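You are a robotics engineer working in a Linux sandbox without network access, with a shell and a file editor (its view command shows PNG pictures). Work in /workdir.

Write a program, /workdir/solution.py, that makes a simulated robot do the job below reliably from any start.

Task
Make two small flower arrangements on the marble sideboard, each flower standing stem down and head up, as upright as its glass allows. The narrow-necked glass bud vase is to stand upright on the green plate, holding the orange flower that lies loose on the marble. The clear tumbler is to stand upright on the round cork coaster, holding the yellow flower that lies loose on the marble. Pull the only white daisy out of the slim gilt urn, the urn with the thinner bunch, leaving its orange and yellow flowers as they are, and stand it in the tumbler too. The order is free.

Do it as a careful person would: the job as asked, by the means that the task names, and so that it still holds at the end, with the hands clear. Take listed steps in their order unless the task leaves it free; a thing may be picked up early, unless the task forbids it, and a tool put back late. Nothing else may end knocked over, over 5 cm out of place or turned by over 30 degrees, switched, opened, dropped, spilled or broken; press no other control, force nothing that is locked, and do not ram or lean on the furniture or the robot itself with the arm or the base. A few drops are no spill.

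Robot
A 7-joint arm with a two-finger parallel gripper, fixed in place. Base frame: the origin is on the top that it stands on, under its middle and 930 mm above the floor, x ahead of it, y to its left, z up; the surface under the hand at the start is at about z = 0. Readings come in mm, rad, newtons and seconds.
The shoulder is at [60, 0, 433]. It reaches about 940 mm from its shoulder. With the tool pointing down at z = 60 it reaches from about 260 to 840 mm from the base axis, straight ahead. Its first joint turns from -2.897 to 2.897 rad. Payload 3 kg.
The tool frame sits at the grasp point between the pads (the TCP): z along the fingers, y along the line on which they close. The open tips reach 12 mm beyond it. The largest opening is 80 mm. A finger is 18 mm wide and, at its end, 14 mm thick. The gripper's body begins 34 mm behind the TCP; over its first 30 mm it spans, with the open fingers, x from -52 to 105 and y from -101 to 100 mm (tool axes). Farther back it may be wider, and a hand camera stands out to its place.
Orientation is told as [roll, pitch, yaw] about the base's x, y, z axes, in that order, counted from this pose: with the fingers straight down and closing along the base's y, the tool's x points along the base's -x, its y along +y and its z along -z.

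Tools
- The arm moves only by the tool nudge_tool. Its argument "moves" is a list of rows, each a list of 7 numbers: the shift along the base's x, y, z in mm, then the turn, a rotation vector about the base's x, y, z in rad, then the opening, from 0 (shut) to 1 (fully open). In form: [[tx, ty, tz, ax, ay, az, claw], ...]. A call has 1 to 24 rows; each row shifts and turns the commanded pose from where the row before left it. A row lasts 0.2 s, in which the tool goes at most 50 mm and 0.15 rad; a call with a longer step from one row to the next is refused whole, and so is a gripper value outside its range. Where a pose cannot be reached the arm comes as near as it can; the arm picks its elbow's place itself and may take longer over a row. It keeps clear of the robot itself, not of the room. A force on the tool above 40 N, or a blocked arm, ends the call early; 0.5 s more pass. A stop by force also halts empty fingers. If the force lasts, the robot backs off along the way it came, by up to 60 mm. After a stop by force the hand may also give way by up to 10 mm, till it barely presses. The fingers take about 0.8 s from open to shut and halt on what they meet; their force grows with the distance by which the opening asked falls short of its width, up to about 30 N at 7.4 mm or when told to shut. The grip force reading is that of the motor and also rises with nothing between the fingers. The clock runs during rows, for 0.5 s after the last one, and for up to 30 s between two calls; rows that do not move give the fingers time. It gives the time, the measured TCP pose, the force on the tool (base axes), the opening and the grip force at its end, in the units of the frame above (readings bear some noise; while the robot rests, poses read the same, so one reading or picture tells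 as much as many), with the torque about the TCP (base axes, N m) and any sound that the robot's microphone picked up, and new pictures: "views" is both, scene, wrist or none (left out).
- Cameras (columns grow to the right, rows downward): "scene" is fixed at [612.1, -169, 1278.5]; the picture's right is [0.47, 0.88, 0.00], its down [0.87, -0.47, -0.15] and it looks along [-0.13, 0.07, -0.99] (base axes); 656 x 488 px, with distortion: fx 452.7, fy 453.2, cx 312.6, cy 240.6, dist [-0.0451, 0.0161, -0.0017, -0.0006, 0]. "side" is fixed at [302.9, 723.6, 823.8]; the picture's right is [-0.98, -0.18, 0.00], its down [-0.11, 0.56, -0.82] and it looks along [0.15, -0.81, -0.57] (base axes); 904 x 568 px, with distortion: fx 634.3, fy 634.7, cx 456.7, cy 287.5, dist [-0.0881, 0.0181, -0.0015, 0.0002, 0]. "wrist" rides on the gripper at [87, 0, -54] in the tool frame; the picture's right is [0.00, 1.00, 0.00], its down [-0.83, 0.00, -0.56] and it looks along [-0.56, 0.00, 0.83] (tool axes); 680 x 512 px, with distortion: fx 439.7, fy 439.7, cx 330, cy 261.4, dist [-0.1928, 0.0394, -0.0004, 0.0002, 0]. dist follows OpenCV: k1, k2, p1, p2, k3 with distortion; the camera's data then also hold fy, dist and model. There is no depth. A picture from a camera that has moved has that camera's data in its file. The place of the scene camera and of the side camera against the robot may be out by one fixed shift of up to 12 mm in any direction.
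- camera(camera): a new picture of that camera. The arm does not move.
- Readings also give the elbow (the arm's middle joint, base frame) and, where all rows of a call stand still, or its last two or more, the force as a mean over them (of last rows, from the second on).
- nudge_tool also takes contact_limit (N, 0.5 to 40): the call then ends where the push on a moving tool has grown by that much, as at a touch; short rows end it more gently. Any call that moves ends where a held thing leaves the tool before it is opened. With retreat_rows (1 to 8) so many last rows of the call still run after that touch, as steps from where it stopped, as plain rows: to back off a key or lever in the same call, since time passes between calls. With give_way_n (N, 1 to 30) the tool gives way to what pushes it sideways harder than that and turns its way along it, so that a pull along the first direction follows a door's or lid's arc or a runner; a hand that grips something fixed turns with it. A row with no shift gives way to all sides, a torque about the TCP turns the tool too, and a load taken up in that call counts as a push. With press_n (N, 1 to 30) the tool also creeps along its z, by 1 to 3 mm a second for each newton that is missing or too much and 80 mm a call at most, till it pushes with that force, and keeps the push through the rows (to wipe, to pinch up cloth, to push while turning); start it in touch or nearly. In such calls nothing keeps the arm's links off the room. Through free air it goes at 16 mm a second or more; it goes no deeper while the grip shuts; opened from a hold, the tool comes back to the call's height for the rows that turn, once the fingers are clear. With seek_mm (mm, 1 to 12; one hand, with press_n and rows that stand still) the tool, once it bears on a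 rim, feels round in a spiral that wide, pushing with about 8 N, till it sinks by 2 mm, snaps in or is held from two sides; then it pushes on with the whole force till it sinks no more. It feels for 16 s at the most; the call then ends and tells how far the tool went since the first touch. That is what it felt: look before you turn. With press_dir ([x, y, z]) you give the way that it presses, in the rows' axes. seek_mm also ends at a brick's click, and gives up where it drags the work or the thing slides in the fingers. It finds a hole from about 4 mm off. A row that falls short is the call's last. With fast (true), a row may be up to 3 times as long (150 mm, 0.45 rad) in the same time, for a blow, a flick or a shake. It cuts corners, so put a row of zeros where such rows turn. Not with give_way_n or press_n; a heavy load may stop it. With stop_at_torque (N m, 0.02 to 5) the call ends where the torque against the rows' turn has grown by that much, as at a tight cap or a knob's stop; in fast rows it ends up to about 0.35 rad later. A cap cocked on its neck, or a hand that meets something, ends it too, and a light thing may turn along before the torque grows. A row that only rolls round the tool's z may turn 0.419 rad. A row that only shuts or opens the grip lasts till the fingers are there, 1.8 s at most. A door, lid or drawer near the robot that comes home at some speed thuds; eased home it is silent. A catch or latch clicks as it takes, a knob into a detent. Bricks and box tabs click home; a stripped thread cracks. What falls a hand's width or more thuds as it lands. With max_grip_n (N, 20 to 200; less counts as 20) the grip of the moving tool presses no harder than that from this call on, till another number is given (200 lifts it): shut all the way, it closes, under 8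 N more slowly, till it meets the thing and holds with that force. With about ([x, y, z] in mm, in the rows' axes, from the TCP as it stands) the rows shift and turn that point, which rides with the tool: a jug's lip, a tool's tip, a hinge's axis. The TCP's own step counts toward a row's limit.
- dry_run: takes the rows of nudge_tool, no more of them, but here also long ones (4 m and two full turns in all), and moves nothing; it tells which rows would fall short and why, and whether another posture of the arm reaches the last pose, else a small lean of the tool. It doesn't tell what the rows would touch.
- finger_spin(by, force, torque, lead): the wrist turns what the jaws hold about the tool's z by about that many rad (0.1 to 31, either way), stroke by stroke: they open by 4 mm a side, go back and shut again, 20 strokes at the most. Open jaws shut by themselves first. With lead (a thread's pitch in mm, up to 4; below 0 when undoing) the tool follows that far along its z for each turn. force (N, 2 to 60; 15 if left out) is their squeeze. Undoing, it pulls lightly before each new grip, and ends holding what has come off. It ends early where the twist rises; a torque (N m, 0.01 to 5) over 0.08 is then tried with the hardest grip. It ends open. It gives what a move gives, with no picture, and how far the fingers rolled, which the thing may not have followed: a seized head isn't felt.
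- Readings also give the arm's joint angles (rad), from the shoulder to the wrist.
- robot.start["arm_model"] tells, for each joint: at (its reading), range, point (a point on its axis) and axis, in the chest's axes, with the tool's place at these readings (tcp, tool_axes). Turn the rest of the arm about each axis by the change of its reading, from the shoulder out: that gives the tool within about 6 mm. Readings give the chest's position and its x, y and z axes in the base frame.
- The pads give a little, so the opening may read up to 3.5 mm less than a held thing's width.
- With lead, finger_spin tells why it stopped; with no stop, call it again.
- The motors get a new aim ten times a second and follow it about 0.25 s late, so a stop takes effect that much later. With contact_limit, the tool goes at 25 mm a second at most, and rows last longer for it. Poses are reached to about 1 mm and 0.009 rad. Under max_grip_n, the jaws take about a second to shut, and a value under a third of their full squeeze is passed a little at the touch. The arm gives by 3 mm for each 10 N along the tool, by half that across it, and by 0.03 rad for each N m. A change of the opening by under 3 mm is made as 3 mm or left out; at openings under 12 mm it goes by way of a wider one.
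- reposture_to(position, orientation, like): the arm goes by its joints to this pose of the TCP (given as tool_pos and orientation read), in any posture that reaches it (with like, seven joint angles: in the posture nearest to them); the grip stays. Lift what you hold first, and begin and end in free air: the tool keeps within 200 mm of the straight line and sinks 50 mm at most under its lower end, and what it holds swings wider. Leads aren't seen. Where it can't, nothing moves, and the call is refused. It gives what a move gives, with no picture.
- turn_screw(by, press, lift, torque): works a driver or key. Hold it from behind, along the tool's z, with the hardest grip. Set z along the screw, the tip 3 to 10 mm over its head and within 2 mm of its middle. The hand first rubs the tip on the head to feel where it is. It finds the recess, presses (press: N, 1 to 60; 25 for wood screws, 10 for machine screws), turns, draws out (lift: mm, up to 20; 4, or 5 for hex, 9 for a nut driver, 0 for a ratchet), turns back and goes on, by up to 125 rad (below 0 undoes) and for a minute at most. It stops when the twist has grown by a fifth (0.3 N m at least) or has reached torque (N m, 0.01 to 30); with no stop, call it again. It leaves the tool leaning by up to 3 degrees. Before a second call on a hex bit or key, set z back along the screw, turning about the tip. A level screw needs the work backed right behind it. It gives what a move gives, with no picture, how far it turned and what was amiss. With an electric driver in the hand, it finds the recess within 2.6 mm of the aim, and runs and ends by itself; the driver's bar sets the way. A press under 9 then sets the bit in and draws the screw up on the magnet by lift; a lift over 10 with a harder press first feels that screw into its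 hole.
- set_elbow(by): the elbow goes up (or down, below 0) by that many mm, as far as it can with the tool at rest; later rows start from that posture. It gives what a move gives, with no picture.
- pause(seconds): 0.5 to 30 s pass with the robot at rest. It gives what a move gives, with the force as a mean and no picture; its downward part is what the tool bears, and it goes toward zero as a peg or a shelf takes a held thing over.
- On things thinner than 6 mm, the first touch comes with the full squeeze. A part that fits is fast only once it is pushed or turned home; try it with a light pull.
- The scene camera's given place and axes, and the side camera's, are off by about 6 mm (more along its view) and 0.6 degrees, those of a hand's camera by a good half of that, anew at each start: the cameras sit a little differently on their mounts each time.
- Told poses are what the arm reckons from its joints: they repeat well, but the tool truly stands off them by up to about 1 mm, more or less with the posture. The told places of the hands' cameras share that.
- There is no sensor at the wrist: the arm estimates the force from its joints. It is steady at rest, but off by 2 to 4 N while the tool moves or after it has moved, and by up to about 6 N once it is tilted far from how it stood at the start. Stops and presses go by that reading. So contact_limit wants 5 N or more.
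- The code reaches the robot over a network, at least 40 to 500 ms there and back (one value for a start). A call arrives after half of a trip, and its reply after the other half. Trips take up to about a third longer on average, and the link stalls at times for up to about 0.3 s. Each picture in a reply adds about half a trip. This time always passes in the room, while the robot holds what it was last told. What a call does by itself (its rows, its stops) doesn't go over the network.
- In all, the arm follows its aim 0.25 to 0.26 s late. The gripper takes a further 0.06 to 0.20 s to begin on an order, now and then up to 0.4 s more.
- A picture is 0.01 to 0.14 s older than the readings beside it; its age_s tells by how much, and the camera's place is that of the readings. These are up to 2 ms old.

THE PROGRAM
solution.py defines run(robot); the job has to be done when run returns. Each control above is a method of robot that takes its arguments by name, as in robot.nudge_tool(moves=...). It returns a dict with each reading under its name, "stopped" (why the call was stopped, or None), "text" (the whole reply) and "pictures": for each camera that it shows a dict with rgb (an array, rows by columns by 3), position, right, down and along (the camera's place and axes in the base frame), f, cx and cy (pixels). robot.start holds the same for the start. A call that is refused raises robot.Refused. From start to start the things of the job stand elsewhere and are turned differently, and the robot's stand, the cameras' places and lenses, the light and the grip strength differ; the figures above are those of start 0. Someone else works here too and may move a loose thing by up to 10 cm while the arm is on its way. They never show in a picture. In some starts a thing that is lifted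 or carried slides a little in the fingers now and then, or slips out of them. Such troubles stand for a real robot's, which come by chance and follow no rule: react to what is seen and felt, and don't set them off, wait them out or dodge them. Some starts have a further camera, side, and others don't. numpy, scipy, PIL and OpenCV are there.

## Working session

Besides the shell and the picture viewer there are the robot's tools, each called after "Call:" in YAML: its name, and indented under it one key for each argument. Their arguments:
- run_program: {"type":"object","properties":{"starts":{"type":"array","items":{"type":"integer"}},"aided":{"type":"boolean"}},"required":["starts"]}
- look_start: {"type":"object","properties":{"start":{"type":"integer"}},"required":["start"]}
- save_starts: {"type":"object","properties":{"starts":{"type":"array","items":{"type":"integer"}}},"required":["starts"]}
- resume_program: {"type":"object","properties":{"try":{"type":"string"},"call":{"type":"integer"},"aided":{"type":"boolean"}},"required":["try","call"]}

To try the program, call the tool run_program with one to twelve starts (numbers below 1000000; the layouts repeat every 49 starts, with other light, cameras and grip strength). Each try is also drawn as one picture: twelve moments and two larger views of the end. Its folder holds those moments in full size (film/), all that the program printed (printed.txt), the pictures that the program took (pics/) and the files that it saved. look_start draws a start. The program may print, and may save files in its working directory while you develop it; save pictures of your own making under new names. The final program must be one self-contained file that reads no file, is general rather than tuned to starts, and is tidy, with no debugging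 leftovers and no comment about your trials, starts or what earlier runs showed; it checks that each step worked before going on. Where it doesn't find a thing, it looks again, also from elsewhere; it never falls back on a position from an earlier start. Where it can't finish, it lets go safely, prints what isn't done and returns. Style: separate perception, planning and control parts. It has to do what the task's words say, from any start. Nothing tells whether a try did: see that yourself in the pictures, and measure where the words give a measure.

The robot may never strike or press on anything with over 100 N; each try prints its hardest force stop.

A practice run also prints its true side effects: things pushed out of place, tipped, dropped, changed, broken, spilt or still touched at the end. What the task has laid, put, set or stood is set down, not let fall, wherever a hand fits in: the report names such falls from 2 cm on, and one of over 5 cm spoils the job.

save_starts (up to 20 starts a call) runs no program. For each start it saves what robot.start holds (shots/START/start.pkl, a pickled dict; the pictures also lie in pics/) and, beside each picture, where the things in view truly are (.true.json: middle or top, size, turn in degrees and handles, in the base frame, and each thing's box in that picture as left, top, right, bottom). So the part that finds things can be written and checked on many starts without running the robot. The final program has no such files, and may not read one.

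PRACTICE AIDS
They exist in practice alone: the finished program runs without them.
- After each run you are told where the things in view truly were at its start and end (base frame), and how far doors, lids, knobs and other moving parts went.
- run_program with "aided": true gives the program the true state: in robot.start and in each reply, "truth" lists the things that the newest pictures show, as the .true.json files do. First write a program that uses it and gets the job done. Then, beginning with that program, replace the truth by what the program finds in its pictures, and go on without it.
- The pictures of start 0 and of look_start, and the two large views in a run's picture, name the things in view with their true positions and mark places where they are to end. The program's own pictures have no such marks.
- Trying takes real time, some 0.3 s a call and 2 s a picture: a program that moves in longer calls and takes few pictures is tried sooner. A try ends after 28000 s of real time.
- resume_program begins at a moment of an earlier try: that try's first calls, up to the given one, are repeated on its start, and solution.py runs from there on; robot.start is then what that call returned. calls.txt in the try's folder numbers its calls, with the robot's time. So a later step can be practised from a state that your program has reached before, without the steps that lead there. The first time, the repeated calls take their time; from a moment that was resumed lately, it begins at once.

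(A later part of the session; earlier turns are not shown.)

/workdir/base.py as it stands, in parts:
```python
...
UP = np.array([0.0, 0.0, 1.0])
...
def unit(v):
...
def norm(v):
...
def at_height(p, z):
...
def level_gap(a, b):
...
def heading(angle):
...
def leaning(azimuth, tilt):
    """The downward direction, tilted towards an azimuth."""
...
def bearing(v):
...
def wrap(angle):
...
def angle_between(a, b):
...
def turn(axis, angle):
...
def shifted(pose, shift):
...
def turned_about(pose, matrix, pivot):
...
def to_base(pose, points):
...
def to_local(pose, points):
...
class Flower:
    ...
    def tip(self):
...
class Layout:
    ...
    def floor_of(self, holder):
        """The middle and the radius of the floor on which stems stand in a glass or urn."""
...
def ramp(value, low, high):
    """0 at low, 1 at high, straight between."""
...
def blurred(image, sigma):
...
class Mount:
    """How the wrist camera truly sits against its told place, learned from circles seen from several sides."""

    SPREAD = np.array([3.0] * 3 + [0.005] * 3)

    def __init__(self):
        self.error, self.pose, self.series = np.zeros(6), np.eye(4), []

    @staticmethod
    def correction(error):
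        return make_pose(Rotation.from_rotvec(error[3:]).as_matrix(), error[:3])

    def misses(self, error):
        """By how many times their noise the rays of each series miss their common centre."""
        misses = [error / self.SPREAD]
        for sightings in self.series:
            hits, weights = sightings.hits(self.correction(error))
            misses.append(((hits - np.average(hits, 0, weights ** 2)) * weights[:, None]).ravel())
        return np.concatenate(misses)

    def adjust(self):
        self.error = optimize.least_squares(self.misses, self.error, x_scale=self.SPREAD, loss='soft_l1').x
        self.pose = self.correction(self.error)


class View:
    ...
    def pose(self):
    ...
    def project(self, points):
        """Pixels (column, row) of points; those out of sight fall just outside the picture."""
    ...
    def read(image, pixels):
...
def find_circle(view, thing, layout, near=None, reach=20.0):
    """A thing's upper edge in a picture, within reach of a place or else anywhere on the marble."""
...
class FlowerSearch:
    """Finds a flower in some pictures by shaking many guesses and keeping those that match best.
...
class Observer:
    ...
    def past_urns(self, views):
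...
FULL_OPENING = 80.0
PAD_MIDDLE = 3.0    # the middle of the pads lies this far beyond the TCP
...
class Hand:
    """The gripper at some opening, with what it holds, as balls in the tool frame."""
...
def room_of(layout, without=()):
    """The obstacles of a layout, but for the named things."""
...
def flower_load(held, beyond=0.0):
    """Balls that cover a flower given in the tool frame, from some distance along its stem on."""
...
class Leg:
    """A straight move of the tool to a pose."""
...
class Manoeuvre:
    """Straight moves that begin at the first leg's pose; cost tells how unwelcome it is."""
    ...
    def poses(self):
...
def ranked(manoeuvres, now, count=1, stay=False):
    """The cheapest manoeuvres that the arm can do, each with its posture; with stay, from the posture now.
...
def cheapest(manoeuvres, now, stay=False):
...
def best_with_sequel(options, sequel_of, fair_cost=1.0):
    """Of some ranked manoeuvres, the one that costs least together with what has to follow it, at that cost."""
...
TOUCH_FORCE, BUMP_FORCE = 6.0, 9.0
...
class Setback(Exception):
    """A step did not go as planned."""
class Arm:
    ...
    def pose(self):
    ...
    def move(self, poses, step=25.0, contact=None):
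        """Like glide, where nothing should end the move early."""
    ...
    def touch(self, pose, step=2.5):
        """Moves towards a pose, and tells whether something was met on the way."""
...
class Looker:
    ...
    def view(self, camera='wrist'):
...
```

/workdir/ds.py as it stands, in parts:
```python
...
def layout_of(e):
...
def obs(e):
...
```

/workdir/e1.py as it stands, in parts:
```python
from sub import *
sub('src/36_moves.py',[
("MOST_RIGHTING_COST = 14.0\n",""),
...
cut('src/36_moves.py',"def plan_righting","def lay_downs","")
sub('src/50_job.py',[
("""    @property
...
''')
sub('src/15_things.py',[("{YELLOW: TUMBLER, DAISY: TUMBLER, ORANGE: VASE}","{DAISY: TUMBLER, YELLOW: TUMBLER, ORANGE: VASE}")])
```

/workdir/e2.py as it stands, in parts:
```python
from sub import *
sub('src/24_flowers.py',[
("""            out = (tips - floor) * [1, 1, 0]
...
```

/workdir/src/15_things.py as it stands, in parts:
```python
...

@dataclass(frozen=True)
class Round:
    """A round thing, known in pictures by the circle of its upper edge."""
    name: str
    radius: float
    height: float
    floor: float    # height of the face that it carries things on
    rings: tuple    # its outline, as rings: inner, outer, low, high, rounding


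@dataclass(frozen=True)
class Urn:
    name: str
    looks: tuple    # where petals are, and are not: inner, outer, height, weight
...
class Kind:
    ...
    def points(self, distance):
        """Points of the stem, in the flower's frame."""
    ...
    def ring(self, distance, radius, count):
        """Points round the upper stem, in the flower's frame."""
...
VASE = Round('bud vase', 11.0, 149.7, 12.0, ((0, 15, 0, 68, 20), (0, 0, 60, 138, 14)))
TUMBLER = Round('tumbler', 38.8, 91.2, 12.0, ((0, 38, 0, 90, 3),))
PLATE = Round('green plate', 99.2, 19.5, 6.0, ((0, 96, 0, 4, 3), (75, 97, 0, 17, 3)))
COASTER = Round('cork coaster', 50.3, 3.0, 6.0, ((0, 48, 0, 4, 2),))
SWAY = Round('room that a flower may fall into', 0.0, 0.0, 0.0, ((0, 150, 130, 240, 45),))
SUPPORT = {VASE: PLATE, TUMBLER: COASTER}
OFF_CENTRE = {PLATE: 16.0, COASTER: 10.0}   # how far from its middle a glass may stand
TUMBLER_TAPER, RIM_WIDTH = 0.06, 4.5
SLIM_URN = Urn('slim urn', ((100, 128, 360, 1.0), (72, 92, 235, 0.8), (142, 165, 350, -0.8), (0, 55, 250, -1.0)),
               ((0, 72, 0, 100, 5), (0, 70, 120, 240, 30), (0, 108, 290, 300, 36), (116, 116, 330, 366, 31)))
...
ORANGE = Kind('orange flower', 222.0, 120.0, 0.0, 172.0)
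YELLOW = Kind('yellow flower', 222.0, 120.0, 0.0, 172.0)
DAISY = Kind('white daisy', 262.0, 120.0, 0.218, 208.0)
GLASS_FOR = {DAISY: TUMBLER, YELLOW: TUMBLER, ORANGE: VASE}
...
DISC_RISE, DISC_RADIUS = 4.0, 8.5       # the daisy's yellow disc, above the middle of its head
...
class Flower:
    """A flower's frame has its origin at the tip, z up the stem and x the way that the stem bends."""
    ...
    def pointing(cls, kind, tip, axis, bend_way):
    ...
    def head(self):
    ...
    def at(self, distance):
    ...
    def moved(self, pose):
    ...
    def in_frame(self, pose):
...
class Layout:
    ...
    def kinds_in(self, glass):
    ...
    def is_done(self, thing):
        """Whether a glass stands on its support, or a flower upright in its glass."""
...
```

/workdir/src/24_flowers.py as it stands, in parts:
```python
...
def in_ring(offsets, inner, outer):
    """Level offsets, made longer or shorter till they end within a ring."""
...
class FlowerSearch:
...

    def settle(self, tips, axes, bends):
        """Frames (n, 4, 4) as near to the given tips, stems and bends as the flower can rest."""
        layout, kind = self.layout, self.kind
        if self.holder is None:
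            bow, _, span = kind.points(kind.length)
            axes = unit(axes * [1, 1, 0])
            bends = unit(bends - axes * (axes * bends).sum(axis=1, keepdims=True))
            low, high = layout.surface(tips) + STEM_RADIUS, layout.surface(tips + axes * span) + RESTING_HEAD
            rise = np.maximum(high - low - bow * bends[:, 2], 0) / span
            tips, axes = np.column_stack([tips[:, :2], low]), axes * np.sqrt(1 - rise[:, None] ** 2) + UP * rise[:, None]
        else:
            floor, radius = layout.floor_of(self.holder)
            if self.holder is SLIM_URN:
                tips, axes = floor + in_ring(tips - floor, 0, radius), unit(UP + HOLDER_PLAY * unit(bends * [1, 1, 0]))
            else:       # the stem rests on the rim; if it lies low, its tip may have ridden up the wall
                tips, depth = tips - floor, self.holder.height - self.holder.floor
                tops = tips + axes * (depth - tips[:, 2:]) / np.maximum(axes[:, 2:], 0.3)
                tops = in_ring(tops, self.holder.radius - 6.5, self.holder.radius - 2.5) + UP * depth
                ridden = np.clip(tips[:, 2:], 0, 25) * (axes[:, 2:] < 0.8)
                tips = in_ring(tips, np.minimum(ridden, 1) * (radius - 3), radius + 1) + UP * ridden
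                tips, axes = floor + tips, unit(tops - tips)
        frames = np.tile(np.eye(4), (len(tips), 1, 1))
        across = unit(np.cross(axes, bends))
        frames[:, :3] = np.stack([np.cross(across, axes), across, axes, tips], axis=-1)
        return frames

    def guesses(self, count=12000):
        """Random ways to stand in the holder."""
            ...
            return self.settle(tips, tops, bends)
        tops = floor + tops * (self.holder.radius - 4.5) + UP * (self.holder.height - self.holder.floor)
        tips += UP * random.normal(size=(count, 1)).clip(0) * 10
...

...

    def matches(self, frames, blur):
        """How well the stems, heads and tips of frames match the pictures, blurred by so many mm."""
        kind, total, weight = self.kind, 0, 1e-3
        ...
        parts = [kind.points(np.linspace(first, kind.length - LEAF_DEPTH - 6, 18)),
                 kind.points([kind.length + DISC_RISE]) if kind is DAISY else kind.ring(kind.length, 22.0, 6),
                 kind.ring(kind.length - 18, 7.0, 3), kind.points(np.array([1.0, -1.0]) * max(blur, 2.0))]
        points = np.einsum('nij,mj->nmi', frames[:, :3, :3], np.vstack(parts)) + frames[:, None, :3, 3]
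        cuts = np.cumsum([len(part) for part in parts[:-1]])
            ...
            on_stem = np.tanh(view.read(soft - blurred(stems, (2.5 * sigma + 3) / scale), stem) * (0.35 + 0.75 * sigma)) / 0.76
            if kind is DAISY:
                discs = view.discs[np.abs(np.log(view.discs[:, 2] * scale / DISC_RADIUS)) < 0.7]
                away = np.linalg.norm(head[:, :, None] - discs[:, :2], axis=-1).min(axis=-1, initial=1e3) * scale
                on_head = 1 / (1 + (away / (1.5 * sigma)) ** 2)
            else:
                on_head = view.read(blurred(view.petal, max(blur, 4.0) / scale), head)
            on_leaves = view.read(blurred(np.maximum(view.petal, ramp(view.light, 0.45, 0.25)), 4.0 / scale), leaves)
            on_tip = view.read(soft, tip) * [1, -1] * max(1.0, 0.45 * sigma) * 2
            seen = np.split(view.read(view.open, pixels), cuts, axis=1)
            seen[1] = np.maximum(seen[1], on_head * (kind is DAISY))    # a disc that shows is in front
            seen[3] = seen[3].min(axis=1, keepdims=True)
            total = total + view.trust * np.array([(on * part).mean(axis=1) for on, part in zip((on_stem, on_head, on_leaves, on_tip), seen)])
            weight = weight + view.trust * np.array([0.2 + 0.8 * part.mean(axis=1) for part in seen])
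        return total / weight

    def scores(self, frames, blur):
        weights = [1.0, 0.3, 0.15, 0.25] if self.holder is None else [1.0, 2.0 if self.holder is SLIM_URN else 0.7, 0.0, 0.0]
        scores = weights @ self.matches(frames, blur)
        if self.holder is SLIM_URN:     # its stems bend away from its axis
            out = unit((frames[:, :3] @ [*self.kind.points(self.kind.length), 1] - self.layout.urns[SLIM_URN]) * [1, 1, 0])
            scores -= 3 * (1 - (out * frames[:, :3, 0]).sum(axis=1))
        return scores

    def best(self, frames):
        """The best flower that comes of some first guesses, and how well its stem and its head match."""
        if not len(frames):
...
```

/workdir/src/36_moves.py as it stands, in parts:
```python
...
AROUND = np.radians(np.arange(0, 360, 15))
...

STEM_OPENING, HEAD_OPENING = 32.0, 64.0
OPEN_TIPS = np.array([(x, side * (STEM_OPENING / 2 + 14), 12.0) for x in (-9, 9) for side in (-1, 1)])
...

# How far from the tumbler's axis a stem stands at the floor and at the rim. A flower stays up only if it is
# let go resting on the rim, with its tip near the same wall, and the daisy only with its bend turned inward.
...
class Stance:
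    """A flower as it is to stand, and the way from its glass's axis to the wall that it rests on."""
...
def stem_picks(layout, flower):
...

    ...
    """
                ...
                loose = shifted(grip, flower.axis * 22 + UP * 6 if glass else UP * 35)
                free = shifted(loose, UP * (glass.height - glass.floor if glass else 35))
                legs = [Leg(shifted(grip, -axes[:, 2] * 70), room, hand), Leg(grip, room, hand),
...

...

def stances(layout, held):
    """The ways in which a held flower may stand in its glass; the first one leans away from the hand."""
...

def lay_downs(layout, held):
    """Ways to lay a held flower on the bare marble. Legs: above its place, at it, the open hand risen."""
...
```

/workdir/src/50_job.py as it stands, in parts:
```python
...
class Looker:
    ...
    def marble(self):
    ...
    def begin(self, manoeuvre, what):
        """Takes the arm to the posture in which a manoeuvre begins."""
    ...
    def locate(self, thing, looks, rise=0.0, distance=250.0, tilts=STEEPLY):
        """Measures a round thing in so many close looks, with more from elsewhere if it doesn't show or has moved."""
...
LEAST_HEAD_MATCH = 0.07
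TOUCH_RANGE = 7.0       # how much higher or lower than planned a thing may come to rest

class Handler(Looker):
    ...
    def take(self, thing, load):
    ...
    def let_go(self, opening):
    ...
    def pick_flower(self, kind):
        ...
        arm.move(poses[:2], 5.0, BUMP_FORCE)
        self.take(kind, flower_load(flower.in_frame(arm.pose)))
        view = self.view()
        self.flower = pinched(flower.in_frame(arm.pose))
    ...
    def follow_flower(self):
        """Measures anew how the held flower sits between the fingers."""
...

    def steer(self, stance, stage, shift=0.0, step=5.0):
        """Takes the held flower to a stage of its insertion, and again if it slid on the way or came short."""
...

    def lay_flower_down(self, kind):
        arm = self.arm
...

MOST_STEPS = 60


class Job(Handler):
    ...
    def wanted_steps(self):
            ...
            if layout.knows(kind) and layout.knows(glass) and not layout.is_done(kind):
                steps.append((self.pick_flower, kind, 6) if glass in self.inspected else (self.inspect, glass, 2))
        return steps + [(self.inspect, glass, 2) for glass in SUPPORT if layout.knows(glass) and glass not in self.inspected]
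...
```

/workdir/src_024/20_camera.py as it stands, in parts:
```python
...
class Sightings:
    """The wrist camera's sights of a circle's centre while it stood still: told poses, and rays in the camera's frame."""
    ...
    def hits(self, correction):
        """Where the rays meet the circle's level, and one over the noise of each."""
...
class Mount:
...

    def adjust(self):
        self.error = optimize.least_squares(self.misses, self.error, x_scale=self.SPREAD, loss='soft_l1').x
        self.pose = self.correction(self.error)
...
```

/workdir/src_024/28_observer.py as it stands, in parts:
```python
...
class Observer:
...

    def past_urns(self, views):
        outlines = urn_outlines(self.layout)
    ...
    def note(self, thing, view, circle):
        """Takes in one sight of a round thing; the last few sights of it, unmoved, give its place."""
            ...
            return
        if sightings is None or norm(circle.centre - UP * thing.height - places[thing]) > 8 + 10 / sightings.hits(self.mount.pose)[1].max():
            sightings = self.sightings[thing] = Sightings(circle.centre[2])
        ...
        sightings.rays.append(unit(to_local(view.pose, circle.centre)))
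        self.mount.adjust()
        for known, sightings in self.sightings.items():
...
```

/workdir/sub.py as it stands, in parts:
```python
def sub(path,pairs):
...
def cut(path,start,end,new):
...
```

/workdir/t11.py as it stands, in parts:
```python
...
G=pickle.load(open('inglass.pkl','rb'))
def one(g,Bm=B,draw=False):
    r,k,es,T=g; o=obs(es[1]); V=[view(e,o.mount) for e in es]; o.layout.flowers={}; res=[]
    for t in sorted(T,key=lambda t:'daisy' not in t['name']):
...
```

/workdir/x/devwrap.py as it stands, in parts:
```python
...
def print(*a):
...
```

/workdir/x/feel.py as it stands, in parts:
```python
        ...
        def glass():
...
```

View /workdir/o.png

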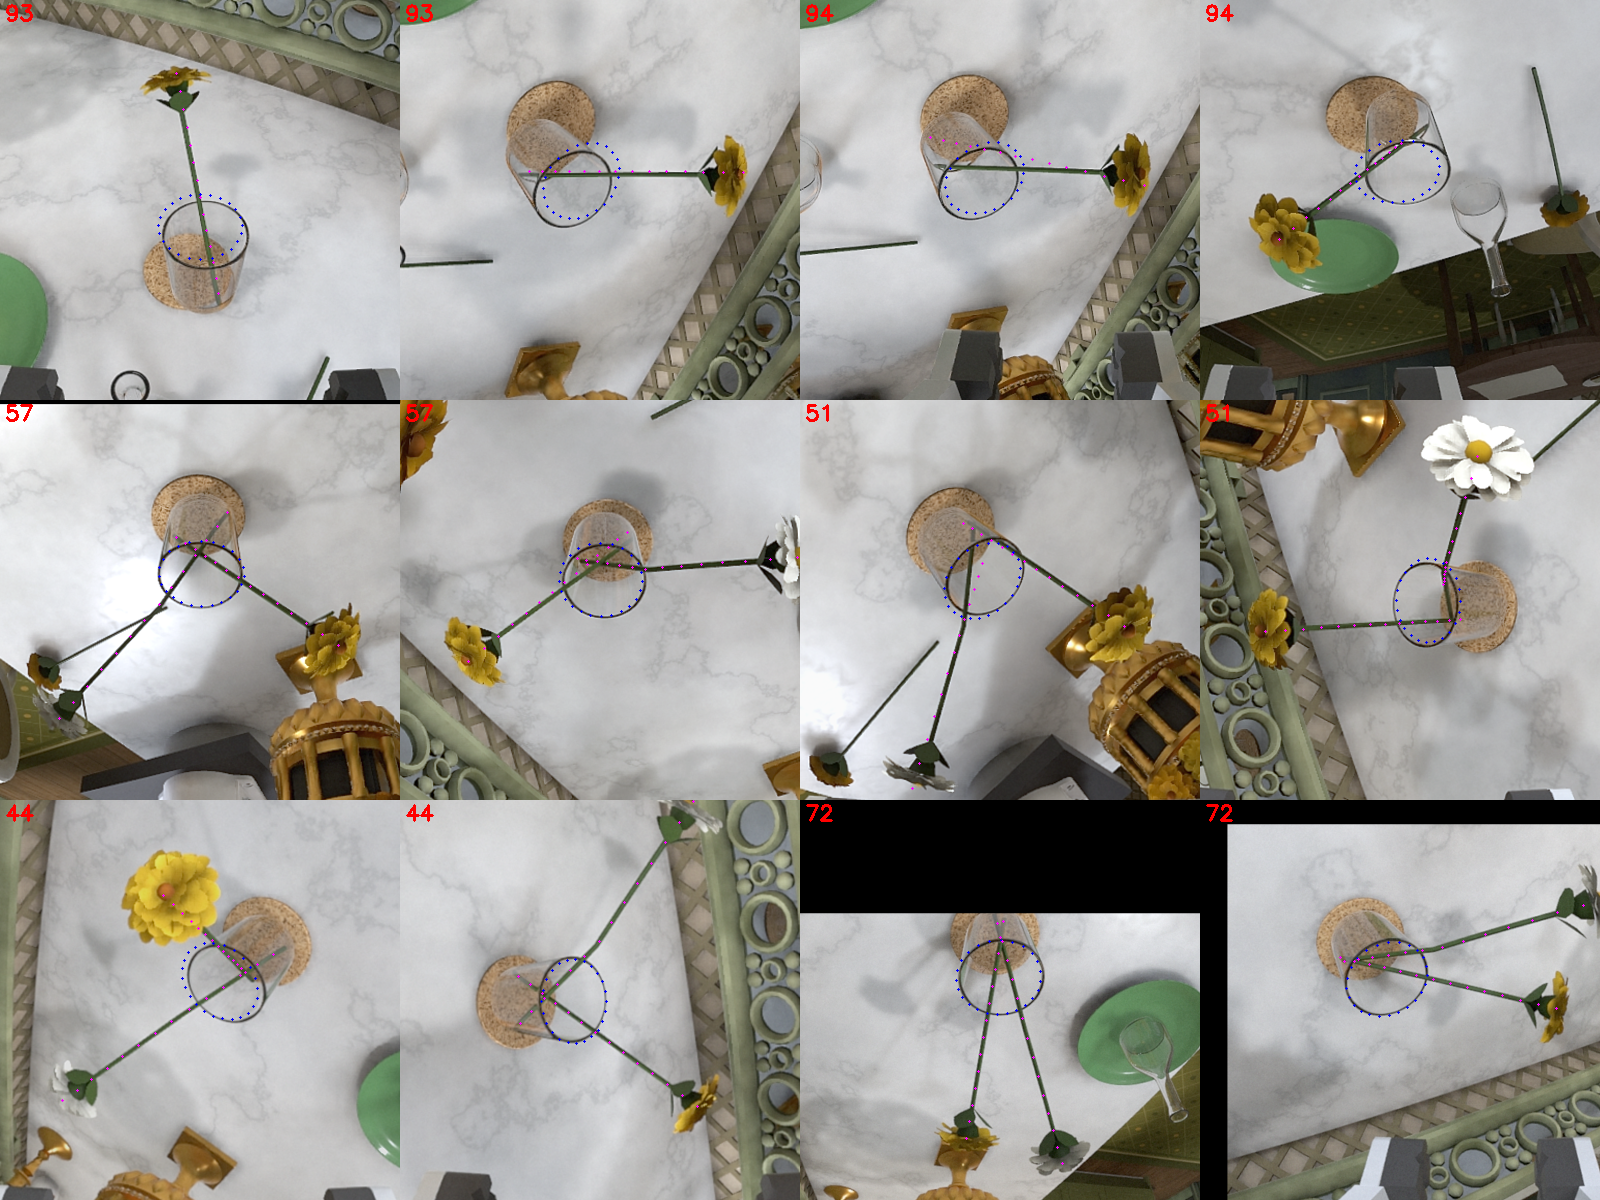

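```bash
cd /workdir && cat > e3.py <<'E'
from sub import *
sub('src/24_flowers.py',[
("""            else:       # the stem rests on the rim; if it lies low, its tip may have ridden up the wall
                tips, depth = tips - floor, self.holder.height - self.holder.floor
                tops = tips + axes * (depth - tips[:, 2:]) / np.maximum(axes[:, 2:], 0.3)
                tops = in_ring(tops, self.holder.radius - 6.5, self.holder.radius - 2.5) + UP * depth
                ridden = np.clip(tips[:, 2:], 0, 25) * (axes[:, 2:] < 0.8)
                tips = in_ring(tips, np.minimum(ridden, 1) * (radius - 3), radius + 1) + UP * ridden
                tips, axes = floor + tips, unit(tops - tips)
""","""            else:       # the tip of a stem that lies low may have ridden up the wall
                tops = floor + in_ring(self.at_rim(tips, axes), 0, self.holder.radius - 2) + UP * self.holder.depth
                ridden = np.clip(tips[:, 2:] - floor[2], 0, 25) * (axes[:, 2:] < 0.8)
                tips = floor + in_ring(tips - floor, np.minimum(ridden, 1) * (radius - 3), radius + 1) + UP * ridden
                axes = unit(tops - tips)
"""),
("""    def settle(self, tips, axes, bends):
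""",'''    def at_rim(self, tips, axes):
        """Where stems pass the level of their glass's rim, from the middle of the rim."""
        tips = tips - self.layout.places[self.holder] - UP * self.holder.height
        return tips - axes * tips[:, 2:] / np.maximum(axes[:, 2:], 0.3)

    def settle(self, tips, axes, bends):
'''),
("(self.holder.radius - 4.5) + UP * (self.holder.height - self.holder.floor)","(self.holder.radius - 4.5) + UP * self.holder.depth"),
("""                 kind.points([kind.length + DISC_RISE]) if kind is DAISY else kind.ring(kind.length, 22.0, 6),
                 kind.ring(kind.length - 18, 7.0, 3), kind.points(np.array([1.0, -1.0]) * max(blur, 2.0))]
""","""                 kind.ring(kind.length, 22.0, 6), kind.ring(kind.length - 18, 7.0, 3),
                 kind.points(np.array([1.0, -1.0]) * max(blur, 2.0))]
"""),
("""            if kind is DAISY:
                discs = view.discs[np.abs(np.log(view.discs[:, 2] * scale / DISC_RADIUS)) < 0.7]
                away = np.linalg.norm(head[:, :, None] - discs[:, :2], axis=-1).min(axis=-1, initial=1e3) * scale
                on_head = 1 / (1 + (away / (1.5 * sigma)) ** 2)
            else:
                on_head = view.read(blurred(view.petal, max(blur, 4.0) / scale), head)
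            on_leaves = view.read(blurred(np.maximum(view.petal, ramp(view.light, 0.45, 0.25)), 4.0 / scale), leaves)
            on_tip = view.read(soft, tip) * [1, -1] * max(1.0, 0.45 * sigma) * 2
            seen = np.split(view.read(view.open, pixels), cuts, axis=1)
            seen[1] = np.maximum(seen[1], on_head * (kind is DAISY))    # a disc that shows is in front
            seen[3] = seen[3].min(axis=1, keepdims=True)
""","""            on_head = view.read(blurred(view.petal, max(blur, 4.0) / scale), head)
            on_leaves = view.read(blurred(np.maximum(view.petal, ramp(view.light, 0.45, 0.25)), 4.0 / scale), leaves)
            on_tip = view.read(soft, tip) * [1, -1] * max(1.0, 0.45 * sigma) * 2
            seen = np.split(view.read(view.open, pixels), cuts, axis=1)
            seen[3] = seen[3].min(axis=1, keepdims=True)
            if kind is DAISY:       # known by its disc or, from behind, by leaves without coloured petals
                on_disc = self.on_disc(view, scale, frames, sigma)
                behind = on_leaves.mean(axis=1, keepdims=True) * ramp(on_head.mean(axis=1, keepdims=True), 0.3, 0.1)
                on_head = np.maximum(on_disc, 0.65 * behind * (self.holder is not SLIM_URN))
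                seen[1] = np.maximum(seen[2].min(axis=1, keepdims=True), on_disc)
"""),
("""    def matches(self, frames, blur):
""",'''    @staticmethod
    def on_disc(view, scale, frames, sigma):
        discs = view.discs[np.abs(np.log(view.discs[:, 2] * scale / DISC_RADIUS)) < 0.7, :2]
        tops = view.project(frames[:, :3] @ [*DAISY.points(DAISY.length + DISC_RISE), 1])
        away = np.linalg.norm(tops[:, None] - discs, axis=-1).min(axis=1, keepdims=True, initial=1e3) * scale
        return 1 / (1 + (away / (1.5 * sigma)) ** 2)

    def matches(self, frames, blur):
'''),
("""        weights = [1.0, 0.3, 0.15, 0.25] if self.holder is None else [1.0, 2.0 if self.holder is SLIM_URN else 0.7, 0.0, 0.0]
        scores = weights @ self.matches(frames, blur)
""","""        weights = {None: [1.0, 0.3, 0.15, 0.25], SLIM_URN: [1.0, 2.0, 0.0, 0.0]}.get(self.holder, [1.0, 0.5, 0.1, 0.1])
        scores = weights @ self.matches(frames, blur)
"""),
("""            scores -= 3 * (1 - (out * frames[:, :3, 0]).sum(axis=1))
""","""            scores -= 3 * (1 - (out * frames[:, :3, 0]).sum(axis=1))
        elif self.holder:               # a stem mostly rests on the rim
            out = np.linalg.norm(self.at_rim(frames[:, :3, 3], frames[:, :3, 2]), axis=1)
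            scores -= 0.05 * ramp(self.holder.radius - out, 5.5, 10.0)
"""),
])
sub('src/15_things.py',[("""    rings: tuple    # its outline, as rings: inner, outer, low, high, rounding
""","""    rings: tuple    # its outline, as rings: inner, outer, low, high, rounding

    @property
    def depth(self):
        return self.height - self.floor
""")])
import re
s=open('src/36_moves.py').read().replace('glass.height - glass.floor','glass.depth'); open('src/36_moves.py','w').write(s)
sub('t11.py',[("o.layout.flowers={}; res=[]","o.layout.flowers={}; res=[]; o.layout.places[B.TUMBLER][:2]=[t for t in es[1]['things'] if t['name']=='tumbler' and 'centre' in t][0]['centre'][:2]")])
E
python e3.py; ./build.sh; python t11.py "$(cat idx.txt)"
```

```text
0y39: -0.1 1 (0.68 0.74) | 2y40: -0.3 2 (0.72 0.75) | 4y39: +0.1 2 (0.71 0.75) | 8y39: +0.2 1 (0.71 0.76) | 12w9: +0.4 4 (0.65 0.64) | 12y43: -0.3 4 (0.66 0.66) | 15y39: -0.1 1 (0.69 0.83) | 17y3: -0.2 1 (0.72 0.94) | 21y6: -0.0 0 (0.73 0.94) | 23y39: +0.1 5 (0.66 0.75) | 29y7: -0.6 4 (0.78 0.91) | 37y40: -0.5 1 (0.75 0.79) | 40w10: +0.2 2 (0.75 0.68) | 40y4: -1.2 1 (0.82 0.77) | 41w10: +0.4 3 (0.72 0.82) | 41y4: -0.7 0 (0.81 0.70) | 44w40: +2.0 11 (0.69 0.48) | 44y42: -2.7 8 (0.58 0.83) | 46w40: +1.9 11 (0.69 0.46) | 46y42: -2.3 8 (0.60 0.82) | 49w40: +0.3 5 (0.57 0.98) | 49y39: -0.3 1 (0.68 0.70) | 51w39: -0.3 3 (0.70 0.77) | 51y5: -0.6 1 (0.75 0.83) | 53w39: -2.0 12 (0.48 0.99) | 53y37: -0.6 1 (0.63 0.65) | 55w39: -2.2 4 (0.65 0.83) | 55y37: -0.0 1 (0.65 0.61) | 57w39: -0.4 6 (0.68 0.76) | 57y39: -0.9 1 (0.63 0.76) | 59w39: -0.7 3 (0.70 0.77) | 59y4: -1.4 2 (0.78 0.82) | 70w40: +0.0 3 (0.57 0.74) | 70y45: -0.8 1 (0.69 0.83) | 72w40: +2.3 11 (0.76 0.58) | 72y45: +0.2 1 (0.66 0.60) | 76w40: +1.4 7 (0.68 0.74) | 76y45: +0.7 3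 (0.68 0.63) | 80w40: +0.3 2 (0.60 0.91) | 80y45: -1.5 2 (0.71 0.86) | 82w10: -0.1 3 (0.74 0.85) | 82y45: -0.9 1 (0.68 0.79) | 84w10: +1.0 3 (0.78 0.85) | 84y45: -0.2 2 (0.71 0.87) | 87y39: -0.2 2 (0.68 0.83) | 89y39: -0.6 2 (0.75 0.73) | 91y44: -0.9 1 (0.52 0.83) | 92y44: -1.0 1 (0.75 0.62) | 93y39: -0.9 2 (0.77 0.72) | 94y39: -0.1 2 (0.81 0.90) | 95y42: -0.6 2 (0.76 0.67) | 96y42: -0.4 1 (0.78 0.72) | 97y42: -1.2 3 (0.76 0.68) | 98y42: -1.3 2 (0.71 0.66) | 99y46: -1.4 2 (0.75 0.66) | 100y46: -1.3 1 (0.77 0.58) | 102y46: -1.4 1 (0.70 0.65) | 
median [0.6 1.9] p90 [1.9 7.4]
```

```bash
cd /workdir && cat > t13.py <<'E'
from t11 import *
base=B.FlowerSearch.scores
for pen in (0.003,0.006):
    B.FlowerSearch.scores=lambda s,f,b: base(s,f,b)-pen*(f[:,2,3]-s.layout.floor_of(s.holder)[0][2])
    for i in (12,44,46,49,53,55,57,70,72,76,80,82,91,95,97,99):
        for K,tt,e,d,st,hd,f in one(G[i])[0]:
            if tt>20: print(f'{i}{K.name[0]}{tt}: {e:+.1f} {d:.0f} z{f.tip[2]-18:.0f}',end=' | ',flush=True)
    print('\n')
E
python t13.py
```

```text
12y43: -0.7 5 z8 | 44w40: +0.5 7 z8 | 44y42: -2.7 8 z0 | 46w40: +1.5 10 z11 | 46y42: -2.7 8 z0 | 49w40: +0.4 5 z3 | 49y39: -0.6 1 z0 | 53w39: -2.0 12 z0 | 53y37: -0.6 1 z-0 | 55w39: -1.9 2 z0 | 55y37: -0.1 1 z0 | 57w39: -0.5 5 z0 | 57y39: -0.8 1 z0 | 70w40: +0.2 4 z2 | 70y45: -1.4 1 z13 | 72w40: +2.1 11 z13 | 72y45: -0.3 1 z15 | 76w40: +1.4 6 z5 | 76y45: +0.3 2 z17 | 80w40: +0.4 2 z2 | 80y45: -1.3 2 z13 | 82y45: -1.1 0 z14 | 91y44: -1.6 1 z9 | 95y42: -0.8 2 z8 | 97y42: -1.2 2 z9 | 99y46: -1.8 2 z15 | 

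12y43: -1.4 4 z7 | 44w40: -0.2 5 z4 | 44y42: -2.9 9 z-0 | 46w40: -0.8 3 z2 | 46y42: -2.0 8 z1 | 49w40: +0.3 5 z1 | 49y39: -0.7 1 z0 | 53w39: -2.1 11 z0 | 53y37: -0.6 1 z-0 | 55w39: -1.2 4 z-0 | 55y37: -0.3 1 z-0 | 57w39: -0.4 6 z0 | 57y39: -0.9 1 z0 | 70w40: +0.0 3 z2 | 70y45: -1.7 1 z12 | 72w40: +0.8 9 z9 | 72y45: -0.6 1 z14 | 76w40: +1.4 7 z5 | 76y45: -0.4 1 z15 | 80w40: +0.3 2 z1 | 80y45: -1.6 1 z12 | 82y45: -1.6 1 z13 | 91y44: -1.7 2 z8 | 95y42: -1.2 1 z7 | 97y42: -2.1 2 z8 | 99y46: -2.1 2 z14 | 
```

```bash
cd /workdir && cat > t14.py <<'E'
from ds import *
N={B.VASE:'bud vase',B.TUMBLER:'tumbler',B.PLATE:'side plate',B.COASTER:'coaster'}
R=[]
for r in sorted(glob.glob('runs/024_start*')):
    L=lg.read(r); n=0
    for k,e in enumerate(L[:60]):
        if e['camera']!='wrist' or not e['label'].split()[-1] in('look<locate','pick_glass','lower_glass<place_glass') : continue
        o=obs(e); v=view(e,o.mount)
        for th in N:
            T=[t for t in e['things'] if t['name']==N[th] and ('centre' in t or th in(B.PLATE,B.COASTER))]
            if not T or th not in o.layout.places: continue
            c=np.array(T[0].get('centre',T[0].get('top')),float); top=B.at_height(c,o.layout.places[th][2]+th.height)
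            if B.angle_between(v.pose[:3,2],top-v.eye)>0.45 or B.norm(top-v.eye)>480: continue
            ci=B.find_circle(o.past_urns([v])[0],th,o.layout,o.layout.places[th],30.)
            if ci:
                d=top-v.eye; w=-B.unit(d)[2]/(0.4+B.norm(d)/700); R.append((k,th.name[:4],B.level_gap(ci.centre,c),w))
for lo,hi in((0,6),(6,12),(12,25),(25,60)):
    for nm in('bud ','tumb','gree','cork'):
        x=np.array([(a[2],a[2]*a[3]) for a in R if lo<=a[0]<hi and a[1]==nm])
        if len(x): print(lo,hi,nm,len(x),'med',np.median(x,0),'max',x.max(0))
E
python t14.py
```

```text
0 6 bud  3 med [2.9 3.7] max [3.2 4.1]
0 6 gree 3 med [3.6 4.1] max [3.6 4.2]
0 6 cork 3 med [3.5 2.9] max [3.7 3. ]
6 12 bud  24 med [1.1 1.7] max [4.5 5.7]
6 12 gree 6 med [2.6 3.1] max [5.5 6.3]
6 12 cork 5 med [0.9 1.1] max [1.7 1.7]
12 25 bud  3 med [0.6 1. ] max [1.8 3. ]
12 25 tumb 38 med [0.7 1. ] max [2.1 2.5]
12 25 gree 4 med [2.1 2.7] max [4.9 3.6]
12 25 cork 23 med [1.  1.2] max [4.1 4.4]
25 60 bud  5 med [1.  1.1] max [1.3 1.6]
25 60 tumb 40 med [1.2 1.2] max [6.2 4.8]
25 60 gree 7 med [1.2 1.2] max [5.9 3.2]
25 60 cork 10 med [1.3 1.5] max [3.8 3.9]
```

```bash
cd /workdir && cat > e4.py <<'E'
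from sub import *
sub('src/24_flowers.py',[
("""        elif self.holder:               # a stem mostly rests on the rim
            out = np.linalg.norm(self.at_rim(frames[:, :3, 3], frames[:, :3, 2]), axis=1)
            scores -= 0.05 * ramp(self.holder.radius - out, 5.5, 10.0)
""","""        elif self.holder:               # a stem mostly rests on the rim and on the floor
            out = np.linalg.norm(self.at_rim(frames[:, :3, 3], frames[:, :3, 2]), axis=1)
            ridden = frames[:, 2, 3] - self.layout.floor_of(self.holder)[0][2]
            scores -= 0.05 * ramp(self.holder.radius - out, 5.5, 10.0) + 0.004 * ridden
""")])
cut('src/28_observer.py',"        if sightings is None or norm(circle.centre","        self.mount.adjust()",'''        sight = Sightings(circle.centre[2], [view.told], [unit(to_local(view.pose, circle.centre))])
        if sightings and level_gap(circle.centre, places[thing]) < self.mount.leeway(sightings, sight):
            sightings.poses += sight.poses
            sightings.rays += sight.rays
        else:
            self.sightings[thing] = sight
            self.mount.series += [sight] * (thing is not COASTER)   # its edge has no sharp height
''')
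sub('src/28_observer.py',[("""    def past_urns(""",'''    def disturb(self, glass):
        """Takes note that a glass may be nudged, so that earlier sights no longer tell its exact place."""
        for thing in (glass, SUPPORT[glass]):
            self.sightings.pop(thing, None)

    def past_urns(''')])
sub('src/20_camera.py',[("""    def adjust(self):
""",'''    def leeway(self, *sightings):
        """How far apart some series of sights of an unmoved thing may place it."""
        settled = sum(len(known.rays) - 1 for known in self.series) > 7
        return (3.5 if settled else 6.5) * sum(1 / sights.hits(self.pose)[1].max() for sights in sightings)

    def adjust(self):
''')])
sub('src/15_things.py',[("{PLATE: 16.0, COASTER: 10.0}","{PLATE: 16.0, COASTER: 13.0}")])
sub('src/36_moves.py',[("STEM_OPENING, HEAD_OPENING = 32.0, 64.0","STEM_OPENING = 32.0")])
cut('src/36_moves.py',"# How far from the tumbler's axis","@dataclass\nclass Stance",'''# A flower stays up in the tumbler only if it is let go resting on the rim, with its weight nearly over its tip.
# So the stem is eased a little beyond the wall: the glass slides along, and no gap is left.
STEM_AT_RIM, BEYOND_WALL = 35.0, 3.0
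STANDING_LEAN = {YELLOW: 0.05, DAISY: 0.165}    # the daisy's bend is turned inward
SPLAY = {YELLOW: 0.12, DAISY: 0.0, ORANGE: 0.0}     # extra lean on the way down, to pass the daisy's head
AS_PICKED = Flower.pointing(YELLOW, [-YELLOW.hold, 0, PAD_MIDDLE], np.array([1.0, 0, 0]), UP)


''')
cut('src/36_moves.py',"def stances(","def lay_downs",'''def crowding(flower, other):
    """How unwelcome it is that two flowers in a glass are so near each other."""
    low = np.linspace(0, 100, 11)
    stems = np.linalg.norm(flower.at(low)[:, None] - other.at(low), axis=-1).min()
    return 8 * max(1 - stems / 35, 0) ** 2 + 3 * (max(85 - level_gap(flower.head, other.head), 0) / 20) ** 2


def stances(layout, held):
    """The ways in which a held flower may stand in its glass, best with the pads at right angles to the wall."""
    kind, glass = held.kind, GLASS_FOR[held.kind]
    floor = layout.places[glass] + UP * glass.floor
    if glass is VASE:
        return [Stance(Flower.pointing(kind, floor, UP, heading(azimuth)), np.zeros(3)) for azimuth in AROUND]
    others = [layout.flowers[other] for other in layout.kinds_in(glass)]
    fingers = 0.0 if kind.bend else bearing(held.frame[2, :2])
    found = []
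    for azimuth in AROUND:
        out = heading(azimuth)
        axis = -leaning(azimuth + np.pi, STANDING_LEAN[kind])
        tip = floor + out * (STEM_AT_RIM + BEYOND_WALL - glass.depth * np.tan(STANDING_LEAN[kind]))
        for spin in [np.pi] if kind.bend else AROUND[::3]:
            flower = Flower.pointing(kind, tip, axis, heading(azimuth + spin - fingers))
            found.append(Stance(flower, out, sum(crowding(flower, other) for other in others) + 1.5 * np.sin(spin) ** 2))
    return found


def insertion(layout, held, stance, rooms=None):
    """Legs: the tip above the glass, low in it, and at its place."""
    kind, glass, flower, out = held.kind, GLASS_FOR[held.kind], stance.flower, stance.out
    room, open_room = rooms or insertion_rooms(layout, kind)
    down = flower.frame @ np.linalg.inv(held.frame)
    low = shifted(turned_about(down, turn(np.cross(UP, out), SPLAY[kind]), flower.at(glass.depth)), UP * 14 - out * 10)
    full, upper = Hand(5.0, flower_load(held), True), Hand(5.0, flower_load(held, kind.hold))
    legs = [Leg(shifted(low, UP * (glass.depth + 10)), open_room, full), Leg(low, open_room, full), Leg(down, room, upper)]
    return Manoeuvre(legs, stance.cost, stance)


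def insertion_rooms(layout, kind):
    return room_of(layout, [kind]), room_of(layout, [kind, GLASS_FOR[kind], PLATE, COASTER])


def retreats(layout, kind, pose):
    """Ways for the wide open hand to leave a flower: back and down, out from under a head that might sink after it."""
    room, hand, options = room_of(layout, [kind]), Hand(), []
    back = bearing(-pose[:3, 2])
    for sink in (45.0, 25.0, 0.0) if GLASS_FOR[kind] is TUMBLER else (0.0,):
        clear = shifted(pose, heading(back) * 75 - UP * sink)
        for aside in (0.0, 0.35, -0.35, 0.7, -0.7):
            for length in (140.0, 100.0, 60.0, 10.0):
                away = shifted(clear, heading(back + aside) * length)
                legs = [Leg(stop, room, hand) for stop in (pose, clear, away, shifted(away, UP * (130 + sink)))]
                risk = (45 - sink) / 30 + (140 - length) / 50 if GLASS_FOR[kind] is TUMBLER else abs(60 - length) / 100
                options.append(Manoeuvre(legs, 2 * aside ** 2 + risk))
    return options


def plan_insertion(layout, held, now):
    """The best way to stand a held flower in its glass and to get away; the daisy leaves room for the yellow flower."""
    def sequel(option):
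        retreat = cheapest(retreats(layout, held.kind, option.poses[-1]), option.last_joints, stay=True)
        if retreat and held.kind is DAISY and not layout.is_done(YELLOW):
            after = replace(layout, flowers={DAISY: option.note.flower})
            second = plan_insertion(after, AS_PICKED, option.joints)
            retreat.cost += second.cost / 2 if second else 20.0
        return retreat
    rooms = insertion_rooms(layout, held.kind)
    options = [insertion(layout, held, stance, rooms) for stance in stances(layout, held)]
    return best_with_sequel(ranked(options, now, 10), sequel, 0.3)


''')
cut('src/50_job.py',"    def steer(","    def lay_flower_down",'''    def steer(self, stance, stage, shift=0.0):
        """Takes the held flower to a stage of its insertion, and again if it slid on the way or came short."""
        for _ in range(4):
            goal = shifted(insertion(self.layout, self.flower, stance).poses[stage], shift)
            stem = self.flower.at([0.0, self.flower.kind.hold])
            if np.abs(to_base(goal, stem) - to_base(self.arm.pose, stem)).max() < 1.8:
                break
            self.arm.move([goal], 4.0, BUMP_FORCE)
            self.follow_flower()
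        return goal

    def approach_glass(self, kind):
        """Brings the held flower above its glass, and tells how it is to stand there."""
        layout, glass = self.layout, GLASS_FOR[kind]
        self.follow_flower()
        self.locate(glass, 1, distance=340.0 if layout.kinds_in(glass) else 290.0)
        self.follow_flower()
        stance = self.begin(plan_insertion(layout, self.flower, self.arm.joints), f'the {glass.name}').note
        self.follow_flower()
        self.steer(stance, 0)
        return stance

    def seat_flower(self, kind, stance):
        """Lowers the held flower into its glass, eases it against the wall, and stands its tip on the floor."""
        arm, short = self.arm, stance.out * (BEYOND_WALL + 4.0)
        self.observer.disturb(GLASS_FOR[kind])
        self.way_out = [arm.pose]
        self.steer(stance, 1)
        self.way_out.insert(0, arm.pose)
        arm.move([shifted(self.steer(stance, 2, UP * HOVER - short), short)], 1.0, BUMP_FORCE)
        if not arm.touch(shifted(arm.pose, -UP * (HOVER + 2 * TOUCH_RANGE)), 1.0):
            raise Setback(f'the {kind.name} met no floor')
        self.follow_flower()

    def insert_flower(self, kind):
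        self.seat_flower(kind, self.approach_glass(kind))
        self.leave_flower(kind)

    def leave_flower(self, kind):
        """Lets go of a flower in its glass, and takes the hand away."""
        arm, layout = self.arm, self.layout
        layout.flowers[kind] = self.flower.moved(arm.pose)
        self.let_go(FULL_OPENING)
        self.way_out = []
        retreat = cheapest(retreats(layout, kind, arm.pose), arm.joints, stay=True)
        if GLASS_FOR[kind] is TUMBLER:
            layout.places[SWAY] = layout.places[TUMBLER]
        arm.move(retreat.poses[1:] if retreat else [shifted(arm.pose, -arm.pose[:3, 2] * 60)], 12.0)

''')
sub('src/50_job.py',[("TOUCH_RANGE = 7.0 ","HOVER = 4.0             # the height of a stem's tip over a glass's floor while it is moved sideways\nTOUCH_RANGE = 7.0 "),
("""        self.take(kind, flower_load(flower.in_frame(arm.pose)))
""","""        if holder in SUPPORT:
            self.observer.disturb(holder)
        self.take(kind, flower_load(flower.in_frame(arm.pose)))
"""),
("steps.append((self.pick_flower, kind, 6) if","steps.append((self.pick_flower, kind, MOST_PICKS[kind]) if"),
("MOST_STEPS = 60\n","MOST_STEPS = 80\nMOST_PICKS = {DAISY: 6, YELLOW: 9, ORANGE: 6}\n"),
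])
E
python e4.py; ./build.sh; cat > t15.py <<'E'
from ds import *
import sys
for r in sys.argv[1:]:
    L=lg.read(r); e=[e for e in L if e['held']=='white daisy' and e['flower'] is not None][2]
    lay=layout_of(e); lay.flowers.pop(B.YELLOW,None); held=B.Flower(B.DAISY,e['flower']); t=time.time()
    p=B.plan_insertion(lay,held,e['joints']); c=lay.places[B.TUMBLER]; a0=B.bearing(c)
    print(r[5:],c,'out of marble %.0f'%np.degrees(B.wrap(B.bearing(lay.marble.outward)-a0)),'t %.1f'%(time.time()-t),p and 'daisy cost %.1f az %.0f'%(p.cost,np.degrees(B.wrap(B.bearing(p.note.out)-a0))),end=' ')
    if p:
        lay.flowers[B.DAISY]=p.note.flower; q=B.plan_insertion(lay,B.AS_PICKED,p.joints)
        print(q and 'yellow cost %.1f az %.0f fing %.0f'%(q.cost,np.degrees(B.wrap(B.bearing(q.note.out)-a0)),np.degrees(B.wrap(B.bearing(q.poses[-1][:3,2])-B.bearing(q.note.out)))))
E
python t15.py runs/024_start*
```

```text
024_start1 [ 694.1 -235.8    6. ] out of marble 109 t 1.2 daisy cost 4.4 az 79 yellow cost 5.6 az -161 fing 135
024_start2 [ 366.5 -630.7    6. ] out of marble 103 t 1.3 daisy cost 5.8 az 90 yellow cost 9.9 az -150 fing 135
024_start3 [ 474.8 -234.     6. ] out of marble 116 t 2.3 daisy cost 4.9 az 56 yellow cost 6.5 az 176 fing 135
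024_start4 [ 823.9 -184.8    6. ] out of marble 103 t 0.8 daisy cost 12.1 az 163 yellow cost 13.2 az -92 fing 135
024_start5 [ 282.1 -595.1    6. ] out of marble 109 t 1.0 daisy cost 5.0 az 80 yellow cost 7.6 az -160 fing 135
024_start6 [ 660.6 -104.3    6. ] out of marble 99 t 3.0 daisy cost 3.9 az 69 yellow cost 4.8 az -156 fing 135
```

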